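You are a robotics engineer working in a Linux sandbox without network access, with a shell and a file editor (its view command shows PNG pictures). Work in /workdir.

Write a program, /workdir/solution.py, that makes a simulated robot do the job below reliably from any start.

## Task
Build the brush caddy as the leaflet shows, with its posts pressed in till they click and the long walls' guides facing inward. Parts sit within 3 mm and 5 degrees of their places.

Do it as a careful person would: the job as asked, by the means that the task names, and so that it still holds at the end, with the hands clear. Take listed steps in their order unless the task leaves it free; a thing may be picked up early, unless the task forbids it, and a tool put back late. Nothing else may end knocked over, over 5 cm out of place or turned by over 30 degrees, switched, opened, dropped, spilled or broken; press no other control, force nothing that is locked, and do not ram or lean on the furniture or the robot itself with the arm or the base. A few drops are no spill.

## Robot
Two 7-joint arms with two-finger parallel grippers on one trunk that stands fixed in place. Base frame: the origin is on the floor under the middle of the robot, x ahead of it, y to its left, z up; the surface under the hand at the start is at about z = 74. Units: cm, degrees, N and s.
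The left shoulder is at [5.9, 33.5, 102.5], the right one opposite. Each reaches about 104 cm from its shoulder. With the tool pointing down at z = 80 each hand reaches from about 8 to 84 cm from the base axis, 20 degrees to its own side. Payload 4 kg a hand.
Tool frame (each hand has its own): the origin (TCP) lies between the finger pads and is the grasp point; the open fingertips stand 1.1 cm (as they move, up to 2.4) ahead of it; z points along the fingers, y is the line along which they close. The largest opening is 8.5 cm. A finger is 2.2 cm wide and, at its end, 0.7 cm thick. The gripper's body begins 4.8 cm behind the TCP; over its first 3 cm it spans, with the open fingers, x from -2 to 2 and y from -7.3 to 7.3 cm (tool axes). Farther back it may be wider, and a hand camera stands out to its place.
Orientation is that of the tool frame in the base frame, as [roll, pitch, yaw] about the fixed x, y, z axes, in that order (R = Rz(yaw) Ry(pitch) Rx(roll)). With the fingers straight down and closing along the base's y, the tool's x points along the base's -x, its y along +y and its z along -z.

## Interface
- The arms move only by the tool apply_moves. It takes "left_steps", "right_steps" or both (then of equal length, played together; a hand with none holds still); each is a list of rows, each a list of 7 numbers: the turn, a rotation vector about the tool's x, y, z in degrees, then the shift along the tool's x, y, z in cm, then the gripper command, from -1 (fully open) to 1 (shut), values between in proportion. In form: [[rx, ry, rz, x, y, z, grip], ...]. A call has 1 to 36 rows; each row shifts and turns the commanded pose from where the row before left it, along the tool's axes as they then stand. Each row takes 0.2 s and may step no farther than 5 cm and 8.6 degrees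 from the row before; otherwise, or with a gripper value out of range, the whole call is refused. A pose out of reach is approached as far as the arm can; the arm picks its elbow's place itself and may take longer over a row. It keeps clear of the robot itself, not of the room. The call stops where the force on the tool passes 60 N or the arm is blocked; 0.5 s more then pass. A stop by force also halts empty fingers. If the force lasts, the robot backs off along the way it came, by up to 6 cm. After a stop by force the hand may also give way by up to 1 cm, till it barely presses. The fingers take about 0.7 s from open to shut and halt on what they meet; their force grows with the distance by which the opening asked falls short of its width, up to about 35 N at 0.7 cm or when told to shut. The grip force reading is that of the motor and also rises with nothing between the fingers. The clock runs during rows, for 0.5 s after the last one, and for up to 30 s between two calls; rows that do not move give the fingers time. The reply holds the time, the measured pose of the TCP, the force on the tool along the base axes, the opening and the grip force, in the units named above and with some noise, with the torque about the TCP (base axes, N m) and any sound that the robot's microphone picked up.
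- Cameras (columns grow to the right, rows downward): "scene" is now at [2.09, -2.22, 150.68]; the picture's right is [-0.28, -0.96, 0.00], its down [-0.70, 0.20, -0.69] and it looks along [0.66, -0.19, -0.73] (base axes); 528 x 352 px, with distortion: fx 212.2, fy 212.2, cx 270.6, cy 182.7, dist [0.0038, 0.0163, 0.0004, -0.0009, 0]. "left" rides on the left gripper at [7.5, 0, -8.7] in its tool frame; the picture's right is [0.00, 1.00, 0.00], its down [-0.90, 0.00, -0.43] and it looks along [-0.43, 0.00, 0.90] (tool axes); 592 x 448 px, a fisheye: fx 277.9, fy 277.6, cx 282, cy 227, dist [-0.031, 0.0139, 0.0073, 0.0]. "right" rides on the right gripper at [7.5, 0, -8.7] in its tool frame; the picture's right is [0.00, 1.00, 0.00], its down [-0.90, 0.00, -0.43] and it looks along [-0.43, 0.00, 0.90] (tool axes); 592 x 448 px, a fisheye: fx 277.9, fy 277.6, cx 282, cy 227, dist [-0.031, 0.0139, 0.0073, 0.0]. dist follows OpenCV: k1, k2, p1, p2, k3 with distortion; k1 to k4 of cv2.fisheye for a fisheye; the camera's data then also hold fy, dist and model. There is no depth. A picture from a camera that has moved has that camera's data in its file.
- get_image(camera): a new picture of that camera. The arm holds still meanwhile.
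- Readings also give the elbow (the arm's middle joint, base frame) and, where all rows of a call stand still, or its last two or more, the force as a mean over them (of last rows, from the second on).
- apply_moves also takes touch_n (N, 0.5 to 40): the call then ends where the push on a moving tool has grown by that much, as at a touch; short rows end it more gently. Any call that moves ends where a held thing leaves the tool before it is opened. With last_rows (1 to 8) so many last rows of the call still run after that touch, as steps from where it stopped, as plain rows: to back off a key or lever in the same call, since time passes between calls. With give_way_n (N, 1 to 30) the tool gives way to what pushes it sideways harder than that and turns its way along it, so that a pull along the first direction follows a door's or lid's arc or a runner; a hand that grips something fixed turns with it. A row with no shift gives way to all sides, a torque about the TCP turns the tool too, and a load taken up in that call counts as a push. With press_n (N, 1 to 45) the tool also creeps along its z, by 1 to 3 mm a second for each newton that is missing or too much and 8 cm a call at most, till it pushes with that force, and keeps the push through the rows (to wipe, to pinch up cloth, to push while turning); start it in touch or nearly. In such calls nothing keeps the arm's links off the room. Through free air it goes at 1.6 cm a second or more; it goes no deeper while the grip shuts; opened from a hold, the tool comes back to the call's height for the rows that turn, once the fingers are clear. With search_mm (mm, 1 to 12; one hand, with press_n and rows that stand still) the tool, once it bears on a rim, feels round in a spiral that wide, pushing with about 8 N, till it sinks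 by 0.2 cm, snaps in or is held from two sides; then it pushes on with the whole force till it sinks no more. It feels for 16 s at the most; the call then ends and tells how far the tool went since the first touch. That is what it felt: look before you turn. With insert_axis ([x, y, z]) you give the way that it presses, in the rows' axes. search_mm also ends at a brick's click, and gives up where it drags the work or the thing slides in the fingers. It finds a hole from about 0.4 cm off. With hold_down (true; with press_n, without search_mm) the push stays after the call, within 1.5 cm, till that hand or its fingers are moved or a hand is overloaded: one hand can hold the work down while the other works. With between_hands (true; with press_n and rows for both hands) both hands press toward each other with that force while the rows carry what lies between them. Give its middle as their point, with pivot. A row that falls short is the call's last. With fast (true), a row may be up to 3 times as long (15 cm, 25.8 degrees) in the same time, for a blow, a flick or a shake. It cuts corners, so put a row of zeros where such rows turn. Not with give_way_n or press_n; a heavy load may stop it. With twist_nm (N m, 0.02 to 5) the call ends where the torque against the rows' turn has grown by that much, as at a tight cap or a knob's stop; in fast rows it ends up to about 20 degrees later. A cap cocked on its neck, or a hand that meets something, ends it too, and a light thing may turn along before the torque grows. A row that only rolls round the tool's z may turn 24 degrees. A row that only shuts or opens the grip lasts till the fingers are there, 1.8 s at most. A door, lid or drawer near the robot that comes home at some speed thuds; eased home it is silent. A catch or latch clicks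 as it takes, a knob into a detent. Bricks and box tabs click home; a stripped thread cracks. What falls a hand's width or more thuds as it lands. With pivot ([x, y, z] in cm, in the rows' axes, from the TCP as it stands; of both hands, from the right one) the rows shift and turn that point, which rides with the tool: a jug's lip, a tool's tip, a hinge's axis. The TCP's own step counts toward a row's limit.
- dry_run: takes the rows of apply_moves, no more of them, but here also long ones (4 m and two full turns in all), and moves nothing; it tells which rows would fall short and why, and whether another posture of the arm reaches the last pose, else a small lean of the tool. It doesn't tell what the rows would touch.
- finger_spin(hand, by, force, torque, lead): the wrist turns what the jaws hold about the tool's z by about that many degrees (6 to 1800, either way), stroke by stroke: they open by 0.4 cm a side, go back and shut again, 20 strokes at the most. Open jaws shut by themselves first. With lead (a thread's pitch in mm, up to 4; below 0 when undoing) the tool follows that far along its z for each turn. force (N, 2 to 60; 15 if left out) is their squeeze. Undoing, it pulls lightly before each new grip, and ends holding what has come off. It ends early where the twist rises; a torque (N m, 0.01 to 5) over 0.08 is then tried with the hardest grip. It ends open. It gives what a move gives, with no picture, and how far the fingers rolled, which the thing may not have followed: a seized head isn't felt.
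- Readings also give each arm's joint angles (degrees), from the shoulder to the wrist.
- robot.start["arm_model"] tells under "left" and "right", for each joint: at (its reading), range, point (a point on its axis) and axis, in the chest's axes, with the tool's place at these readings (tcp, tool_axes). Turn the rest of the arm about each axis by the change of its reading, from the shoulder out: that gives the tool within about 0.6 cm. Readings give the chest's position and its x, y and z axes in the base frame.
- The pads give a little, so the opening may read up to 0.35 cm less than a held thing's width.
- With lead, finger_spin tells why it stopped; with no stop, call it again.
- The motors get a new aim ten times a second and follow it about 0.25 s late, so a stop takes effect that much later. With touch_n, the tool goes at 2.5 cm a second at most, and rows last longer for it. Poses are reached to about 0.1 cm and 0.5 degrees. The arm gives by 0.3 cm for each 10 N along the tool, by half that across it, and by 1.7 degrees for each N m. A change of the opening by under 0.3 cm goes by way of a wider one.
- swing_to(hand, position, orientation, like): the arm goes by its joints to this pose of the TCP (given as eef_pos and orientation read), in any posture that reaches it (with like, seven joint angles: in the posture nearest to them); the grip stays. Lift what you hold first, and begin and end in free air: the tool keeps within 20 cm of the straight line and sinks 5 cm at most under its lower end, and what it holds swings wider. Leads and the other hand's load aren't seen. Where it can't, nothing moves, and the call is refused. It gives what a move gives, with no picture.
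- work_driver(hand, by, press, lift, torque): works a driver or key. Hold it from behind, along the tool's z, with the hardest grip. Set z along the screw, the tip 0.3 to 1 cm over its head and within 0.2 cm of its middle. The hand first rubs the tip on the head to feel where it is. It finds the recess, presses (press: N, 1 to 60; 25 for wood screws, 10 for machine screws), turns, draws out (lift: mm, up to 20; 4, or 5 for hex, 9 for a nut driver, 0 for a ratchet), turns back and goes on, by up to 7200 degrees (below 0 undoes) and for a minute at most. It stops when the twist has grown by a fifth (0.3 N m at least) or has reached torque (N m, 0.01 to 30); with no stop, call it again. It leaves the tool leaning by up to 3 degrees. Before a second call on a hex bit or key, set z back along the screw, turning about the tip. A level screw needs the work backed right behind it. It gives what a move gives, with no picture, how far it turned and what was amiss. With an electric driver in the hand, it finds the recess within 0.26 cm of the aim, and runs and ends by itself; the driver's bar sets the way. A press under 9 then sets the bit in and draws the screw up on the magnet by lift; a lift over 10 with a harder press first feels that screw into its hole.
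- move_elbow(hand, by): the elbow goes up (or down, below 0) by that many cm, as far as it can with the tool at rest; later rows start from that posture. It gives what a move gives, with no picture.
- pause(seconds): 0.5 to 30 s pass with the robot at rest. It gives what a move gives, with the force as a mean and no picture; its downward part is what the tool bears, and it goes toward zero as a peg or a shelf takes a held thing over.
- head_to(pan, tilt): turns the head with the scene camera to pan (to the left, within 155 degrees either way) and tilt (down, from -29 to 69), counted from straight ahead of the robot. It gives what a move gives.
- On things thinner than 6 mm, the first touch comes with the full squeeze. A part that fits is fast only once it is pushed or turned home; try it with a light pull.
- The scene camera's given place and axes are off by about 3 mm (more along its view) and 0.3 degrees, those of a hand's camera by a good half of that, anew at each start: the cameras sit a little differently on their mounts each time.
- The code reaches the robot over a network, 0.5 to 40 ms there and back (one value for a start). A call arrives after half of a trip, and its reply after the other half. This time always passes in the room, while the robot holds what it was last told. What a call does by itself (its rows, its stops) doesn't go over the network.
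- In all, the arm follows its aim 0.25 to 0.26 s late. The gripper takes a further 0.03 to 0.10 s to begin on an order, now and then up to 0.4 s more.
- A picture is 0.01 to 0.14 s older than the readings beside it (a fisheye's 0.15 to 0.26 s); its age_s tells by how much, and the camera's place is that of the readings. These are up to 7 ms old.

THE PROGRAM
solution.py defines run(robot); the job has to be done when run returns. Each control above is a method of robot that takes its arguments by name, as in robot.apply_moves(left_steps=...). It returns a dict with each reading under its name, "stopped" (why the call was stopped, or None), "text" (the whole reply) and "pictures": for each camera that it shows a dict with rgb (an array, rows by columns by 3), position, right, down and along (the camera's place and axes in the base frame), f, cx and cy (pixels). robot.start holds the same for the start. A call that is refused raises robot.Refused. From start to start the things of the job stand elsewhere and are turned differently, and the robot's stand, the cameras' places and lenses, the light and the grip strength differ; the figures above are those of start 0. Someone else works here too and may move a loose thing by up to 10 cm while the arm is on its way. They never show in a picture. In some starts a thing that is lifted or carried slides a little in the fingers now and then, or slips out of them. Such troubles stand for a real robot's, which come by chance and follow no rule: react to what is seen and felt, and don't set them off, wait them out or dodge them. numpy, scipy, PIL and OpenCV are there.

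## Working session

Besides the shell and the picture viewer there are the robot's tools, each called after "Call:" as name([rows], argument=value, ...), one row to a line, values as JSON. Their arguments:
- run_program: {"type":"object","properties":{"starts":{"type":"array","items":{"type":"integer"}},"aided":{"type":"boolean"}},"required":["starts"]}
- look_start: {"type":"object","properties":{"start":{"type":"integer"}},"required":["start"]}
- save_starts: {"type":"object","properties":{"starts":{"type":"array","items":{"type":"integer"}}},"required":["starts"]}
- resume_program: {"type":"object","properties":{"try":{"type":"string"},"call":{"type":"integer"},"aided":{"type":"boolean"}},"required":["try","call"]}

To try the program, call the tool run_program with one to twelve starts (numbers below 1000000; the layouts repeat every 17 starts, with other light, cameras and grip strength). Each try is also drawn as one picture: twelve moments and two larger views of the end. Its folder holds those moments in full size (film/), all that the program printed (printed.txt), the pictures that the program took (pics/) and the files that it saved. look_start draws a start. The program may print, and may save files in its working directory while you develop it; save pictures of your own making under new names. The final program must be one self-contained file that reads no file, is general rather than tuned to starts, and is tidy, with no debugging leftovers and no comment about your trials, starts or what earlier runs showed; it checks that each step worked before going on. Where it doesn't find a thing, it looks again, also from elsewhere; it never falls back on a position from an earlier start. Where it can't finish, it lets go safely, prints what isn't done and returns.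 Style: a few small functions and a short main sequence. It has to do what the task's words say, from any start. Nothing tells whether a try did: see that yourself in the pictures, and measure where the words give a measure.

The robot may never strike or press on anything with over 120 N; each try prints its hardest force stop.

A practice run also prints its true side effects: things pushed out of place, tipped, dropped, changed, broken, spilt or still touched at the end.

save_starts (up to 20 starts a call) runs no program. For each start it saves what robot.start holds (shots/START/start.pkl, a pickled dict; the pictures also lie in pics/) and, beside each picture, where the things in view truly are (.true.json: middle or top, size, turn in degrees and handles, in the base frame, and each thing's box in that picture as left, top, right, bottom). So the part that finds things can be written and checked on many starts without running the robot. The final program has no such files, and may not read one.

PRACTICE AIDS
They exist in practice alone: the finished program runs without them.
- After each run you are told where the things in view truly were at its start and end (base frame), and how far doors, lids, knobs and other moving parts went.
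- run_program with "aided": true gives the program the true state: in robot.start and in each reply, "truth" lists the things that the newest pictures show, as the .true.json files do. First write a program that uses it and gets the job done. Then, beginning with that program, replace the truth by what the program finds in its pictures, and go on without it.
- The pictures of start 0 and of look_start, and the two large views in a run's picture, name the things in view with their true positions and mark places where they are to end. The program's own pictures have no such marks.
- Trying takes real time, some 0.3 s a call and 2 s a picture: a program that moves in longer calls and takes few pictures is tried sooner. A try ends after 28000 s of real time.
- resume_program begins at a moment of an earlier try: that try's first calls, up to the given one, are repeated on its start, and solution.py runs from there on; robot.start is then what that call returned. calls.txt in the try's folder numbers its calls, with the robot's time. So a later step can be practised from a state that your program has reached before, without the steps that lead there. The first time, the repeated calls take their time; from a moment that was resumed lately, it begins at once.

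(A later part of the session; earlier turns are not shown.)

View /tmp/o.png

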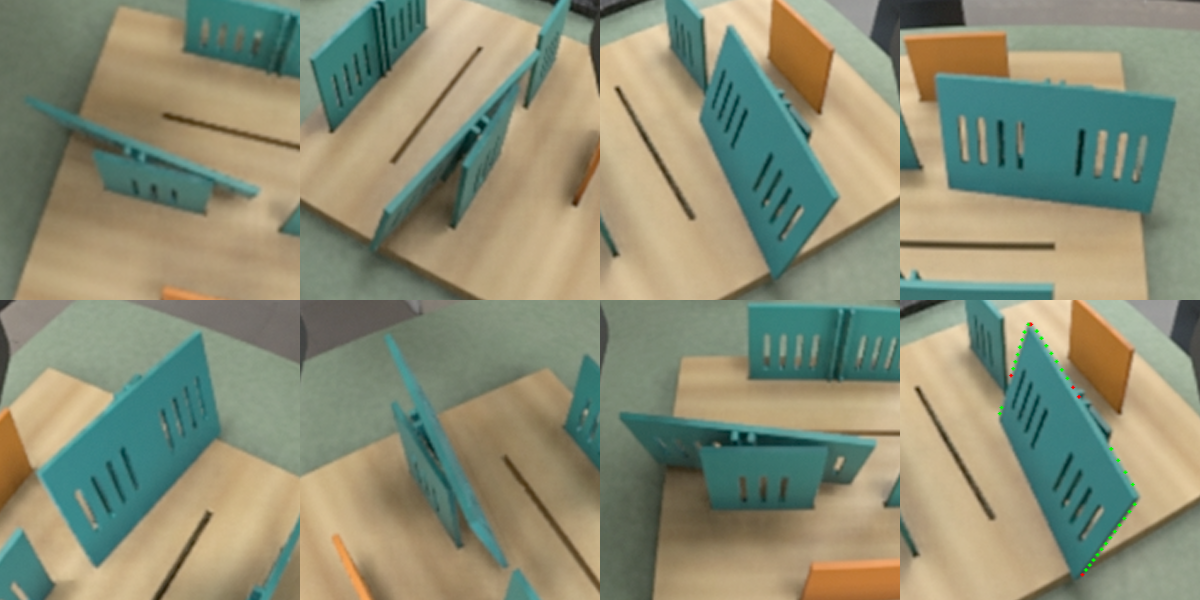

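```bash
cd /workdir && wc -l src/*.py && cat src/a_geo.py src/b_see.py
```

```text
  182 src/a_geo.py
  276 src/b_see.py
  164 src/c_move.py
  472 src/d_job.py
 1094 total
"""Builds the brush caddy: grate, posts, long walls, end walls, divider, rim.

Poses are 4x4 matrices in the robot's base frame (cm, degrees). Parts are found by colour and
measured by fitting their outlines to the hand cameras' pictures. One hand carries a part while
the other looks on from the side.
"""
from collections import namedtuple
from contextlib import suppress
from itertools import product

import cv2
import numpy as np
from numpy.linalg import inv, norm
from scipy.ndimage import distance_transform_edt, gaussian_filter1d, label, map_coordinates
from scipy.spatial.transform import Rotation

TABLE = 74.0
BOARDS = 76.0  # upright parts are hidden below this height, in the rack, the block or the base
SIGNS = (1, -1)


class Trouble(Exception):
    """A step has not worked."""


# ---------------------------------------------------------------- geometry

def frame(at=(0, 0, 0), yaw=0, pitch=0, roll=0):
    pose = np.eye(4)
    pose[:3, :3] = Rotation.from_euler("xyz", [roll, pitch, yaw], degrees=True).as_matrix()
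    pose[:3, 3] = at
    return pose


def from_step(step):
    """The pose given by a shift and a rotation vector."""
    pose = frame(step[:3])
    pose[:3, :3] = Rotation.from_rotvec(step[3:], degrees=True).as_matrix()
    return pose


def to_step(pose):
    return np.r_[pose[:3, 3], Rotation.from_matrix(pose[:3, :3]).as_rotvec(degrees=True)]


def place(pose, points):
    return np.asarray(points) @ pose[:3, :3].T + pose[:3, 3]


def raised(pose, by, up=(0, 0, 1)):
    return frame(np.multiply(up, by)) @ pose


def heading(pose):
    return np.degrees(np.arctan2(-pose[0, 1], pose[1, 1]))


def near(pose, other, distance, angle):
    step = to_step(inv(pose) @ other)
    return norm(step[:3]) < distance and norm(step[3:]) < angle


def unit(vectors):
    return vectors / (norm(vectors, axis=-1, keepdims=True) + 1e-12)


def box(x, y, z, rounding=0.05):
    """A box as a row: low corner, high corner, radius of its edges. A number n means -n to n."""
    spans = np.array([(-s, s) if np.isscalar(s) else sorted(s) for s in (x, y, z)])
    return np.r_[spans[:, 0], spans[:, 1], rounding]


def lattice(boxes, count):
    """Points spread through the boxes, so many along each side."""
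    return np.array([point for solid in boxes for point in product(*np.linspace(solid[:3], solid[3:6], count).T)])


def depth_in(boxes, points):
    """How deep each point lies in the boxes (below 0: how far outside)."""
    points = points[:, None]
    return np.minimum(points - boxes[:, :3], boxes[:, 3:6] - points).min(2).max(1)


def crossed(boxes, points, eye, margin, behind=0.0):
    """Whether the line of sight from each point to the eye passes through a box."""
    margin = np.reshape(margin, (-1, 1))
    ray = (eye - points)[:, None] + 1e-9
    low = (boxes[:, :3] - margin - points[:, None]) / ray
    high = (boxes[:, 3:6] + margin - points[:, None]) / ray
    enter, leave = np.minimum(low, high).max(2), np.maximum(low, high).min(2)
    return ((enter < leave) & (leave > -behind) & (enter < 0.92)).any(1)


# ---------------------------------------------------------------- the kit

def box_edges(solid):
    """Points on a box's edges, as rows: point, the normals of the two faces there, radius."""
    low, high, axes = solid[:3], solid[3:6], np.eye(3)
    for (along, a, b), sa, sb in product([(0, 1, 2), (1, 0, 2), (2, 0, 1)], SIGNS, SIGNS):
        count = round(4.5 * np.sqrt((high - low)[along]))
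        for share in (np.arange(count) + 1) / (count + 1):
            point = (low + high + (sa * axes[a] + sb * axes[b] + (2 * share - 1) * axes[along])
                     * (high - low)) / 2
            yield np.r_[point, sa * axes[a], sb * axes[b], solid[6]]


class Shape:
    """Boxes of one colour, and the lips of openings in their top (point, way into the opening)."""

    def __init__(self, name, colour, boxes, lips=()):
        self.name, self.colour, self.boxes = name, colour, np.array(boxes)
        self.centre = (self.boxes[:, :3].min(0) + self.boxes[:, 3:6].max(0)) / 2
        self.upright = self.centre[2] > 0
        edges = np.array([edge for solid in self.boxes for edge in box_edges(solid)])
        point, a, b = edges[:, :3], edges[:, 3:6], edges[:, 6:9]
        joint = np.maximum(depth_in(self.boxes, point + 0.02 * (a - b)),
                           depth_in(self.boxes, point + 0.02 * (b - a))) > 0
        lips = np.reshape([np.r_[at, 0, 0, 1, way, 0, 0] for at, way in lips], (-1, 10))
        self.edges = np.vstack([edges[~joint], lips])
        self.is_lip = np.arange(len(self.edges)) >= (~joint).sum()


CORNERS = [(7.4 * sx, 3.9 * sy, 0) for sx, sy in product(SIGNS, SIGNS)]
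AROUND = [np.array([np.cos(a), np.sin(a)]) for a in np.arange(8) * np.pi / 4]

# The origin is in the middle of the top for flat parts, and of the foot for upright ones.
BASE = Shape("base", "dark", [box(9, 5.5, (-1.35, 0), 0.08)])
GRATE = Shape("drain grate", "grey",
              [box(5.95, 2.45, (-0.4, 0))] + [box(5.95, (2.05 * s, 2.45 * s), (-1.8, 0)) for s in SIGNS],
              [((0.9 * i - 4.95 + 0.22 * s, y, 0), (-s, 0))
               for i, s, y in product(range(12), SIGNS, (-1.2, 0, 1.2))]
              + [((0.9 * i - 4.95, 1.8 * s, 0), (0, -s)) for i, s in product(range(12), SIGNS)])
POST = Shape("post", "dark",
             [box((0.3 * sx, sx), (0.3 * sy, sy), (0, 9), 0.16) for sx, sy in product(SIGNS, SIGNS)]
             + [box(0.5, 0.5, (-1, 9)), box(0.38, 0.38, (8, 10), 0.37)])
LONG_WALL = Shape("long wall", "teal", [box(6.8, 0.2, (0, 8.6))]
                  + [box((0.3 * s, 0.55 * s), (0, 0.7), (1.3, 8.5)) for s in SIGNS])
END_WALL = Shape("end wall", "teal", [box(3.3, 0.2, (0, 8.6))])
DIVIDER = Shape("divider", "orange", [box(3.6, 0.2, (0, 7.7))])
RIM = Shape("top rim", "grey",
            [box(8.6, (3.1 * s, 5.1 * s), (-0.8, 0)) for s in SIGNS]
            + [box((6.4 * s, 8.6 * s), 5.1, (-0.8, 0)) for s in SIGNS],
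            [(np.add(corner, np.r_[0.48 * way, 0]), -way) for corner, way in product(CORNERS, AROUND)])


class Part:
    def __init__(self, shape, pose):
        self.shape, self.pose, self.found = shape, pose, False
        self.missed = []  # the tool poses with which it could not be gripped

    @property
    def corners(self):
        return place(self.pose, lattice(self.shape.boxes, 2))

    @property
    def stands(self):
        return self.shape.upright and self.pose[2, 2] > 0.9


def middle(parts):
    return np.mean([part.pose[:3, 3] for part in parts], 0) * (1, 1, 0)


def shift_all(parts, change):
    for part in parts:
        part.pose = change @ part.pose


def fingertip(width):
    """How far the fingertips stand ahead of the TCP at this opening."""
    return np.sqrt(32.66 - (width / 2 - 0.55) ** 2) - 3.27


def hand_boxes(width):
    """The gripper in its tool frame: body, wrist, camera, then each finger's pad, back and links."""
    tip, half = fingertip(width), width / 2
    boxes = [box(2, 4.3, (-8, -4.8)), box(4.5, 4.5, (-31, -8)), box((4, 9.5), 2, (-13, -9.2))]
    for s in SIGNS:
        boxes += [box(1.1, (s * half, s * (half + 0.75)), (tip - 3.8, tip)),
                  box(0.8, (s * half, s * (half + 1.35)), (tip - 3.8, tip - 0.5)),
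                  box(1.9, (s * half, s * (half + 3.1)), (-7, tip - 3.5))]
    return np.array(boxes)


# ---------------------------------------------------------------- seeing

# Weights of red, green and blue by which each colour stands out from whatever lies behind it.
CONTRAST = {"dark": (-0.1, -0.3, -0.1), "grey": (0, 0, 1), "teal": (-1, 0.5, 0.5), "orange": (0.6, 0, -0.7)}
PROFILE_STEP = 0.5
SURE = 0.55  # the share of its outline by which a part counts as seen


class View:
    """A hand camera's picture, its colours scaled so that the green table top reads (1, 1, 1)."""

    def __init__(self, picture, hand, grippers):
        self.lens, self.hand, self.grippers = picture, hand, grippers
        self.given = frame(picture["position"])
        self.given[:3, :3] = np.transpose([picture[axis] for axis in ("right", "down", "along")])
        rgb = np.asarray(picture["rgb"], np.float32)
        r, g, b = rgb.transpose(2, 0, 1)
        table = (g > 1.04 * r) & (g > 1.02 * b) & (r > 0.6 * g) & (g > 50)
        self.rgb = rgb / (np.median(rgb[table], 0) if table.mean() > 0.01 else np.float32([115, 137, 118]))
        self.levels = {colour: self.rgb @ np.float32(weights) for colour, weights in CONTRAST.items()}
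        r, g, b = cv2.GaussianBlur(self.rgb, (0, 0), 0.7).transpose(2, 0, 1)
        self.masks = {"dark": (g < 0.68) & (r > 1.02 * g) & (r < 1.6 * g) & (b > 0.9 * g),
                      "grey": (b > 0.85) & (b > 1.1 * g) & (b > r) & (r > 0.95 * g),
                      "teal": (r < 0.72 * g) & (b > 0.95 * g),
                      "orange": (r > 1.65 * g) & (b < 0.75 * g) & (g > 0.3)}
        green = cv2.erode(np.uint8((abs(r - g) < 0.11 * g) & (abs(b - g) < 0.14 * g) & (g > 0.4)), np.ones((9, 9)))
        self.table = np.zeros_like(green)
        if green.any():
            cv2.fillConvexPoly(self.table, cv2.convexHull(cv2.findNonZero(green)), 1)

    @property
    def pose(self):
        return self.given @ self.hand.mount

    def project(self, points):
        x, y, z = np.moveaxis(place(inv(self.pose), points), -1, 0)
        radius = np.hypot(x, y) + 1e-9
        angle = np.arctan2(radius, z)
        scale = angle * np.polyval([*self.lens["dist"][::-1], 1], angle ** 2) / radius
        return np.stack([x * scale * self.lens["f"] + self.lens["cx"],
                         y * scale * self.lens["fy"] + self.lens["cy"]], -1)

    def shows(self, points, others, alike=()):
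        """Which points lie in the picture, neither behind one of the others nor before one of the alike."""
        pixel = self.project(points)
        seen = ((pixel > 4) & (pixel < np.array(self.rgb.shape[1::-1]) - 5)).all(1)
        seen &= norm(pixel - (self.lens["cx"], self.lens["cy"]), axis=1) < self.lens["f"]
        for pose, boxes, behind in ([(*gripper, 0) for gripper in self.grippers]
                                    + [(part.pose, part.shape.boxes, 2 * (part in alike)) for part in others]):
            back = inv(pose)
            seen[seen] = ~crossed(boxes, place(back, points[seen]), place(back, self.pose[:3, 3]), 0.1, behind)
        return seen


def outline(view, part, scene):
    """The visible points of a part's outline: places, pixels, outward normals in the picture."""
    shape, eye = part.shape, place(inv(part.pose), view.pose[:3, 3])
    point, a, b, radius = np.split(shape.edges, [3, 6, 9], axis=1)
    ray, along = unit(eye - point), np.cross(a, b)
    front_a, front_b = (ray * a).sum(1) > 0, (ray * b).sum(1) > 0
    out = np.cross(along, ray)
    keep = np.where(shape.is_lip, ray[:, 2] > 0.4, front_a != front_b) & (norm(out, axis=1) > 0.3)
    out = unit(out) * np.sign((out * np.where(shape.is_lip[:, None], b, a + b)).sum(1, keepdims=True))
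    point = point + radius * (out - a - b)
    keep &= shape.is_lip | ~crossed(shape.boxes, point + 0.06 * out, eye, -0.3 * shape.boxes[:, 6], behind=1)
    keep &= (place(part.pose, point)[:, 2] > BOARDS) | (not part.stands)
    alike = [other for other in scene if other.stands and other.shape.colour == shape.colour]
    keep[keep] = view.shows(place(part.pose, point[keep]), scene - {part}, alike)
    point, along, out = (place(part.pose, p[keep]) for p in (point, point + 0.01 * along, point + 0.01 * out))
    pixel = view.project(point)
    normal = unit(view.project(along) - pixel)[:, ::-1] * (1, -1)
    normal *= np.sign(((view.project(out) - pixel) * normal).sum(1, keepdims=True))
    return point, pixel, normal


def edge_profiles(view, part, pixel, normal, offsets):
    """For each pixel, the strength of the part's edge at these offsets along its normal."""
    spots = (pixel[:, None, None] + offsets[:, None, None] * normal[:, None, None]
             + np.arange(-2, 3)[:, None] * (normal[:, ::-1] * (1, -1))[:, None, None])
    level = np.median(map_coordinates(view.levels[part.shape.colour], [spots[..., 1], spots[..., 0]],
                                      order=1, mode="nearest"), 2)
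    return -gaussian_filter1d(level, 0.8 / PROFILE_STEP, order=1, mode="nearest") / PROFILE_STEP


def by_motion(pose, points, slope):
    """Pixels moved for each cm and degree that the points move along and about the pose's axes."""
    slope = slope @ pose[:3, :3]
    return np.hstack([slope, np.radians(np.cross(place(inv(pose), points), slope))])


def best_guess(motion, strength, offsets):
    """The step, in units of its expected spread, that lays most points on edges."""
    random, best = np.random.default_rng(0), np.zeros((1, motion.shape[1]))
    support = np.clip(strength, 0, None) / (abs(strength) + 0.05)
    for spread in (1, 0.5, 0.25, 0.12, 0.06):
        blur = max(0.5, 0.4 * spread * np.median(norm(motion, axis=1)))
        smooth = gaussian_filter1d(support, blur / PROFILE_STEP, mode="constant")
        smooth[:, [0, -1]] = 0
        steps = np.vstack([best, best[random.integers(len(best), size=1200)]
                           + spread * random.normal(size=(1200, motion.shape[1]))])
        index = np.clip(np.rint((steps @ motion.T - offsets[0]) / PROFILE_STEP), 0, len(offsets) - 1)
        score = smooth[np.arange(len(smooth)), index.astype(int)].mean(1)
        best = steps[np.argsort(-score * np.exp(-0.01 * (steps ** 2).sum(1)))[:12]]
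    return best[0]


def nearest_edges(strength, offsets):
    """For each point the offset of the edge that it belongs to, and a weight for that edge."""
    before, here, after = strength[:, :-2], strength[:, 1:-1], strength[:, 2:]
    peaks = np.where((here >= before) & (here > after) & (here > 0.015), here, 0)
    pick = np.arange(len(peaks)), (peaks * np.exp(-(2 * offsets[1:-1] / offsets[-1]) ** 2)).argmax(1)
    bend = np.minimum(before - 2 * here + after, -1e-9)[pick]
    offset = offsets[1:-1][pick[1]] + PROFILE_STEP * np.clip((before - after)[pick] / (2 * bend), -1, 1)
    return offset, np.minimum(peaks[pick] / 0.04, 1)


def measure(parts, axes, view, scene, calibrate, offsets):
    """For each outline point: how it moves with the parts and the cameras, and its edge profile."""
    motion, strength = [], []
    for part in parts:
        point, pixel, normal = outline(view, part, {*scene, *parts})
        slope = np.stack([((view.project(point + 0.01 * axis) - pixel) * normal).sum(1) / 0.01
                          for axis in np.eye(3)], 1)
        motion.append(np.hstack([by_motion(axes, point, slope)] + [
            -by_motion(view.pose, point, slope) * (hand is view.hand) for hand in calibrate]))
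        strength.append(edge_profiles(view, part, pixel, normal, offsets))
    return np.vstack(motion), np.vstack(strength)


def solve(motion, offset, weight, tolerances, so_far):
    """The least-squares step for these offsets, with less and less regard for those that stray."""
    step = np.zeros(len(so_far))
    for tolerance in tolerances:
        weighted = motion.T * weight / (1 + ((offset - motion @ step) / tolerance) ** 2)
        step = np.linalg.solve(weighted @ motion + np.eye(len(step)), weighted @ offset - so_far)
    return step


def fit(parts, views, spread, scene=(), about=np.eye(4), calibrate=()):
    """Moves the parts, as one body, onto their outlines in the pictures.

    spread: the expected error along and about the axes of about, a pose relative to the first part.
    The cameras of the hands in calibrate are corrected at the same time.
    """
    spread = np.r_[spread, [0.3, 0.3, 0.4, 0.3, 0.3, 0.3] * len(calibrate)]
    total = np.zeros(len(spread))
    for reach in (24, 4, 3, 3):
        axes, offsets = parts[0].pose @ about, np.arange(-reach, reach + 0.1, PROFILE_STEP)
        measured = [measure(parts, axes, view, scene, calibrate, offsets) for view in views]
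        motion, strength = map(np.vstack, zip(*measured))
        if len(motion) < 12:
            return
        if reach <= 4:
            step = solve(motion * spread, *nearest_edges(strength, offsets), (reach / 3, 0.6, 0.4, 0.4), total)
        elif calibrate:
            guesses = [own * spread @ best_guess(own * spread, edges, offsets) for own, edges in measured if len(own)]
            step = solve(motion * spread, np.concatenate(guesses), 1, (20, 4, 2, 1, 1), total)
        else:
            step = best_guess(motion * spread, strength, offsets)
        total += step
        steps = (step * spread).reshape(-1, 6)
        shift_all(parts, axes @ from_step(steps[0]) @ inv(axes))
        for hand, change in zip(calibrate, steps[1:]):
            hand.mount = hand.mount @ from_step(change)


def agreement(parts, views, scene=()):
    """The share of the parts' outlines that lies on edges in the pictures."""
    offsets = np.arange(-3, 3.1, PROFILE_STEP)
    strength = [edge_profiles(view, part, *outline(view, part, {*scene, *parts})[1:], offsets)
                for view, part in product(views, parts)]
    offset, weight = nearest_edges(np.vstack(strength), offsets)
    return (weight * (abs(offset) < 1)).sum() / (len(weight) + 8)


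GRID = 0.3
GRID_X, GRID_Y = np.arange(26, 94, GRID), np.arange(-70, 62, GRID)


def colour_map(views, colour, heights, others):
    """How often each spot over the table shows the colour, leaving out the other parts."""
    spots = np.stack(np.meshgrid(GRID_X, GRID_Y, np.mean(heights)), -1).reshape(-1, 3)
    hits, looks = np.zeros((2, len(GRID_Y), len(GRID_X)), np.float32)
    for view in views:
        seen, mask = view.shows(spots, others).reshape(hits.shape), np.float32(view.masks[colour])
        for z in heights:
            pixel = view.project(spots + (0, 0, z - np.mean(heights))).reshape(*hits.shape, 2)
            hits += seen * cv2.remap(mask, pixel.astype(np.float32), None, cv2.INTER_LINEAR)
            looks += seen
    return hits / (looks + 0.2), looks > 0


def footprint(parts, yaw):
    """A pattern that is positive on the turned parts and negative just around them."""
    cover = np.zeros((101, 101), np.uint8)
    turn = frame(yaw=yaw) @ frame(-middle(parts))
    for part in parts:
        for solid in part.shape.boxes:
            corners = place(turn @ part.pose, lattice([solid], 2))
            hull = cv2.convexHull(np.int32((corners[:, :2] / GRID + 50) * 16))
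            cv2.fillConvexPoly(cover, hull, 1, shift=4)
    ring = cv2.dilate(cover, cv2.getStructuringElement(cv2.MORPH_ELLIPSE, (11, 11))) - cover
    return np.float32(cover / cover.sum() - ring / ring.sum())


def candidates(parts, views, yaws, others, count):
    """The changes of pose that lay the parts on the best patches of their colour."""
    top = parts[0].corners[:, 2].max()
    heights = np.linspace(top - 6.5, top - 1.5, 4) if parts[0].stands else [top]
    colours, seen = colour_map(views, parts[0].shape.colour, heights, others)
    scores = np.array([cv2.filter2D(colours, -1, footprint(parts, yaw)) for yaw in yaws]) * seen
    changes = []
    for _ in range(count):
        turn, row, column = np.unravel_index(scores.argmax(), scores.shape)
        if scores.max() > 0.12:
            changes.append(frame((GRID_X[column], GRID_Y[row], 0), yaws[turn]) @ frame(-middle(parts)))
        scores[:, max(row - 8, 0):row + 9, max(column - 8, 0):column + 9] = 0
    return changes


CELL, FIRST_CELL, CELLS = 0.4, np.array([28, -68, TABLE]), (150, 320, 34)


def colour_volume(views, colour, others):
    """Which cells over the table show the colour in most views, leaving out the other parts."""
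    def votes(view, points):
        return map_coordinates((view.masks[colour] - 0.6) * view.table, view.project(points).T[::-1], order=1)

    cells = FIRST_CELL + CELL * np.indices(CELLS).reshape(3, -1).T
    filled = sum(votes(view, cells) > 0 for view in views) > 1
    cells, alike = cells[filled], [part for part in others if part.shape.colour == colour]
    filled[filled] = sum(votes(view, cells) * view.shows(cells, others, alike) for view in views) > 0.45
    return filled.reshape(CELLS)


def poses_in(volume, shape):
    """Poses at which the shape lies within the volume's largest patches, each from rounds of random trials."""
    random, count = np.random.default_rng(0), 2500
    distance, labels = np.minimum(distance_transform_edt(~volume, CELL), 3), label(volume)[0]
    sizes = np.bincount(labels[volume])
    for patch in np.repeat([i for i in np.argsort(-sizes)[:4] if sizes[i] > 60], 3):
        points = random.permutation(0.93 * (lattice(shape.boxes, 4) - shape.centre))[:80] / CELL
        at = random.choice(np.argwhere(labels == patch), count)
        turn = Rotation.from_quat(random.normal(size=(count, 4)))
        for spread in (1.2, 1, 0.8, 0.6, 0.4, 0.3, 0.2, 0.1, 0):
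            cells = at[:, :, None] + turn.as_matrix() @ points.T
            misfit = map_coordinates(distance, cells.transpose(1, 0, 2), order=1, cval=3).mean(1)
            best = np.resize(misfit.argsort()[:30], count)
            at = at[best] + spread / CELL * random.normal(size=(count, 3))
            turn = Rotation.from_rotvec(0.22 * spread * random.normal(size=(count, 3))) * turn[best]
        yield from_step(np.r_[FIRST_CELL + CELL * at[0], turn[0].as_rotvec(degrees=True)]) @ frame(-shape.centre)


def guides_shown(pose, views, others):
    """How plainly a long wall at this pose shows its guides, which reach its top edge on one face."""
    line, stripes = place(pose, [(x, 0.2, 8.05) for x in np.linspace(-0.9, 0.9, 13)]), []
    for view in views:
        if unit(view.pose[:3, 3] - line[6]) @ pose[:3, 1] > 0.4 and view.shows(line, others).all():
            green = map_coordinates(view.rgb[..., 1], view.project(line).T[::-1], order=1)
            stripes.append(abs(np.diff(green, 2)).mean() / green.mean())
    return sum(stripes) / (len(stripes) + 0.5)


def fit_best(parts, views, changes, spread, scene=(), about=np.eye(4), least=SURE):
    """Fits the parts from several first guesses and keeps the best, if any agrees well enough."""
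    best, others = None, set(scene) - set(parts)
    for trial in [[Part(part.shape, change @ part.pose) for part in parts] for change in changes]:
        fit(trial, views, spread, others, about)
        share = agreement(trial, views, others)
        if share > least:
            best, least = trial, share + 0.01
    if best:
        shift_all(parts, best[0].pose @ inv(parts[0].pose))
    return bool(best)
```

```bash
cd /workdir && cat src/c_move.py
```

```text
# ---------------------------------------------------------------- moving

DOWN = frame(pitch=180)
UPPER_ARM, FOREARM, WRIST_TO_TCP, WIDE_OPEN = 42.0, 31.4, 30.9, 8.5
SLOW, TOUCH = 0.15, 6
ELBOW_UP = [0, 20, -20, 90, 10, 72]


def tool(at, yaw, tilt=0):
    return frame(at, yaw, -tilt) @ DOWN


def aimed(at, yaw, tilt, distance):
    """The tool pose from which the hand's camera looks at a point."""
    return tool(at, yaw, tilt) @ frame(np.multiply((0.43, 0, -0.9), distance) - (7.5, 0, -8.7))


def lean_and_yaw(pose):
    """A tool pose as seven numbers: place, lean from straight down (a rotation vector), yaw."""
    lean = unit(np.cross(pose[:3, 2], (0, 0, 1))) * np.degrees(np.arccos(np.clip(-pose[2, 2], -1, 1)))
    return np.r_[pose[:3, 3], lean, heading(from_step(np.r_[0, 0, 0, -lean]) @ pose)]


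def wrapped(angle):
    return (angle + 180) % 360 - 180


class Hand:
    def __init__(self, name, side):
        self.name, self.side, self.shoulder = name, side, np.array([5.9, 33.5 * side, 102.5])
        self.pose, self.width, self.twist = np.eye(4), WIDE_OPEN, 0
        self.mount, self.opening = np.eye(4), WIDE_OPEN
        self.load = self.grip = self.slot = None

    def posture(self, pose):
        """The arm at a tool pose, elbow up: its reach and bearing, the wrist's bend and twist."""
        span = place(pose, (0, 0, -WRIST_TO_TCP)) - self.shoulder
        along = min((UPPER_ARM ** 2 - FOREARM ** 2 + span @ span) / (2 * norm(span)), UPPER_ARM)
        up = unit(np.cross(span, np.cross((0, 0.2 * self.side, 1), span)))
        elbow = along * unit(span) + np.sqrt(UPPER_ARM ** 2 - along ** 2) * up
        x, y, z = unit(span - elbow) @ pose[:3, :3]
        return norm(span), *np.degrees([np.arctan2(span[1], span[0]), np.arccos(z), -self.side * np.arctan2(y, x)])

    def strain(self, pose):
        """Near 0 for an easy pose, 10 and more for one at the arm's limits."""
        reach, _, bend, twist = self.posture(pose)
        excess = [(reach - 67) / 1.7, (35 - bend) / 5, (bend - 100) / 4, (abs(twist) - 145) / 7]
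        return (np.clip(excess, 0, None) ** 2).sum()

    def higher(self, pose):
        """A pose a little higher that takes no more reach."""
        span = place(pose, (0, 0, -WRIST_TO_TCP)) - self.shoulder
        return raised(pose, 4.2, unit(np.cross(span, np.cross((0, 0, 1), span))))

    def course(self, goal, far):
        """The ends of a move; a far one turns the way round that the wrist allows."""
        start, end = lean_and_yaw(self.pose), lean_and_yaw(goal)
        turn = wrapped(end[6] - start[6])
        if far:
            _, bearing, _, twist = self.posture(goal)
            needed = bearing - self.posture(self.pose)[1] - self.side * (twist - self.twist)
            turn += 360 * round((needed - turn) / 360)
        end[6] = start[6] + turn
        return start, end

    def rows(self, start, end, count, far):
        poses = [from_step(at[:6]) @ tool((0, 0, 0), at[6]) for at in np.linspace(start, end, count + 1)]
        if far:
            poses = [poses[0], *map(self.higher, poses), poses[-1]]
        return [self.row(to_step(inv(before) @ after)) for before, after in zip(poses, poses[1:])]

    def row(self, step=np.zeros(6)):
        return [*step[3:].tolist(), *step[:3].tolist(), float(1 - 2 * self.opening / WIDE_OPEN)]

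    def holds(self):
        return self.width > 0.12 and abs(self.width - self.grip.width) < 0.45

    def bringing(self, pose):
        """The tool pose that brings the load to this pose."""
        return pose @ inv(self.load.pose) @ self.pose


class Rig:
    """The robot, with the latest readings."""

    def __init__(self, robot):
        self.robot, self.hands = robot, (Hand("left", 1), Hand("right", -1))
        self.sounds = ""
        self.read(robot.start)

    def other(self, hand):
        return self.hands[hand is self.hands[0]]

    def holder(self):
        return next((hand for hand in self.hands if hand.load), None)

    def read(self, reply):
        for hand in self.hands:
            pose = frame(reply[f"{hand.name}_eef_pos"], *reply[f"{hand.name}_orientation"][::-1])
            if hand.load:
                shift_all([hand.load], pose @ inv(hand.pose))
            hand.pose, hand.width = pose, reply[f"{hand.name}_width"]
            hand.twist = reply[f"{hand.name}_joint angles"][6]
        self.sounds += str(reply.get("heard", ""))
        return reply

    def send(self, rows, **options):
        """Plays each hand's rows until they end or the robot stops."""
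        for first in range(0, max(map(len, rows.values())), 36):
            steps = {f"{hand.name}_steps": own[first:first + 36] for hand, own in rows.items()}
            reply = self.read(self.robot.apply_moves(**steps, **options))
            hand = self.holder()
            if hand and not hand.holds():
                lost, hand.load, hand.opening = hand.load, None, WIDE_OPEN
                raise Trouble(f"the {lost.shape.name} slipped out")
            if reply["stopped"]:
                break
        return reply

    def move(self, goals, step=4.0, far=False, **options):
        """Moves the hands to their goals, by at most step a row: straight, or if far in a flat arch."""
        courses = {hand: hand.course(goal, far) for hand, goal in goals.items()}
        count = 1 + int(max(max(norm(way[:3]) / step, (norm(way[3:6]) + abs(way[6])) / 8.4)
                            for way in (end - start for start, end in courses.values())))
        return self.send({hand: hand.rows(*course, count, far) for hand, course in courses.items()}, **options)

    def swing(self, hand, goal):
        """Goes by the joints, in the posture with the elbow up; stays put if there is no way."""
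        angles = Rotation.from_matrix(goal[:3, :3]).as_euler("xyz", degrees=True)
        with suppress(self.robot.Refused):
            self.read(self.robot.swing_to(hand=hand.name, position=goal[:3, 3].tolist(), orientation=angles.tolist(),
                                          like=ELBOW_UP + [float(hand.posture(goal)[3])]))

    def travel(self, goals):
        """Moves the hands through the free air over the parts."""
        self.move(goals, far=True)
        for hand, goal in goals.items():
            if not near(hand.pose, goal, 1.5, 4):
                self.swing(hand, goal)

    def feel(self, hand, goal, step, force=TOUCH):
        """Moves straight to the goal; returns whether it got there without a touch."""
        return not self.move({hand: goal}, step, touch_n=force)["stopped"] and near(hand.pose, goal, 1, 3)

    def sink(self, hand, by, step, force=TOUCH):
        return self.feel(hand, raised(hand.pose, -by), step, force)

    def creep(self, hand, goal, up=(0, 0, 1)):
        """Comes down to the goal, slowly at the end, since the arm is true only in slow moves."""
        return (self.feel(hand, raised(goal, 2.2, up), 0.5)
                and self.feel(hand, raised(hand.pose, -1.2, up), SLOW)
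                and self.feel(hand, goal, SLOW))

    def fingers(self, hand, opening):
        hand.opening = opening
        return self.send({hand: [hand.row()]})

    def look(self, *hands):
        self.read(self.robot.pause(seconds=0.5))
        grippers = [(hand.pose, hand_boxes(hand.width)) for hand in self.hands]
        return [View(self.robot.get_image(camera=hand.name)["pictures"][hand.name], hand, grippers)
                for hand in hands or self.hands]
```

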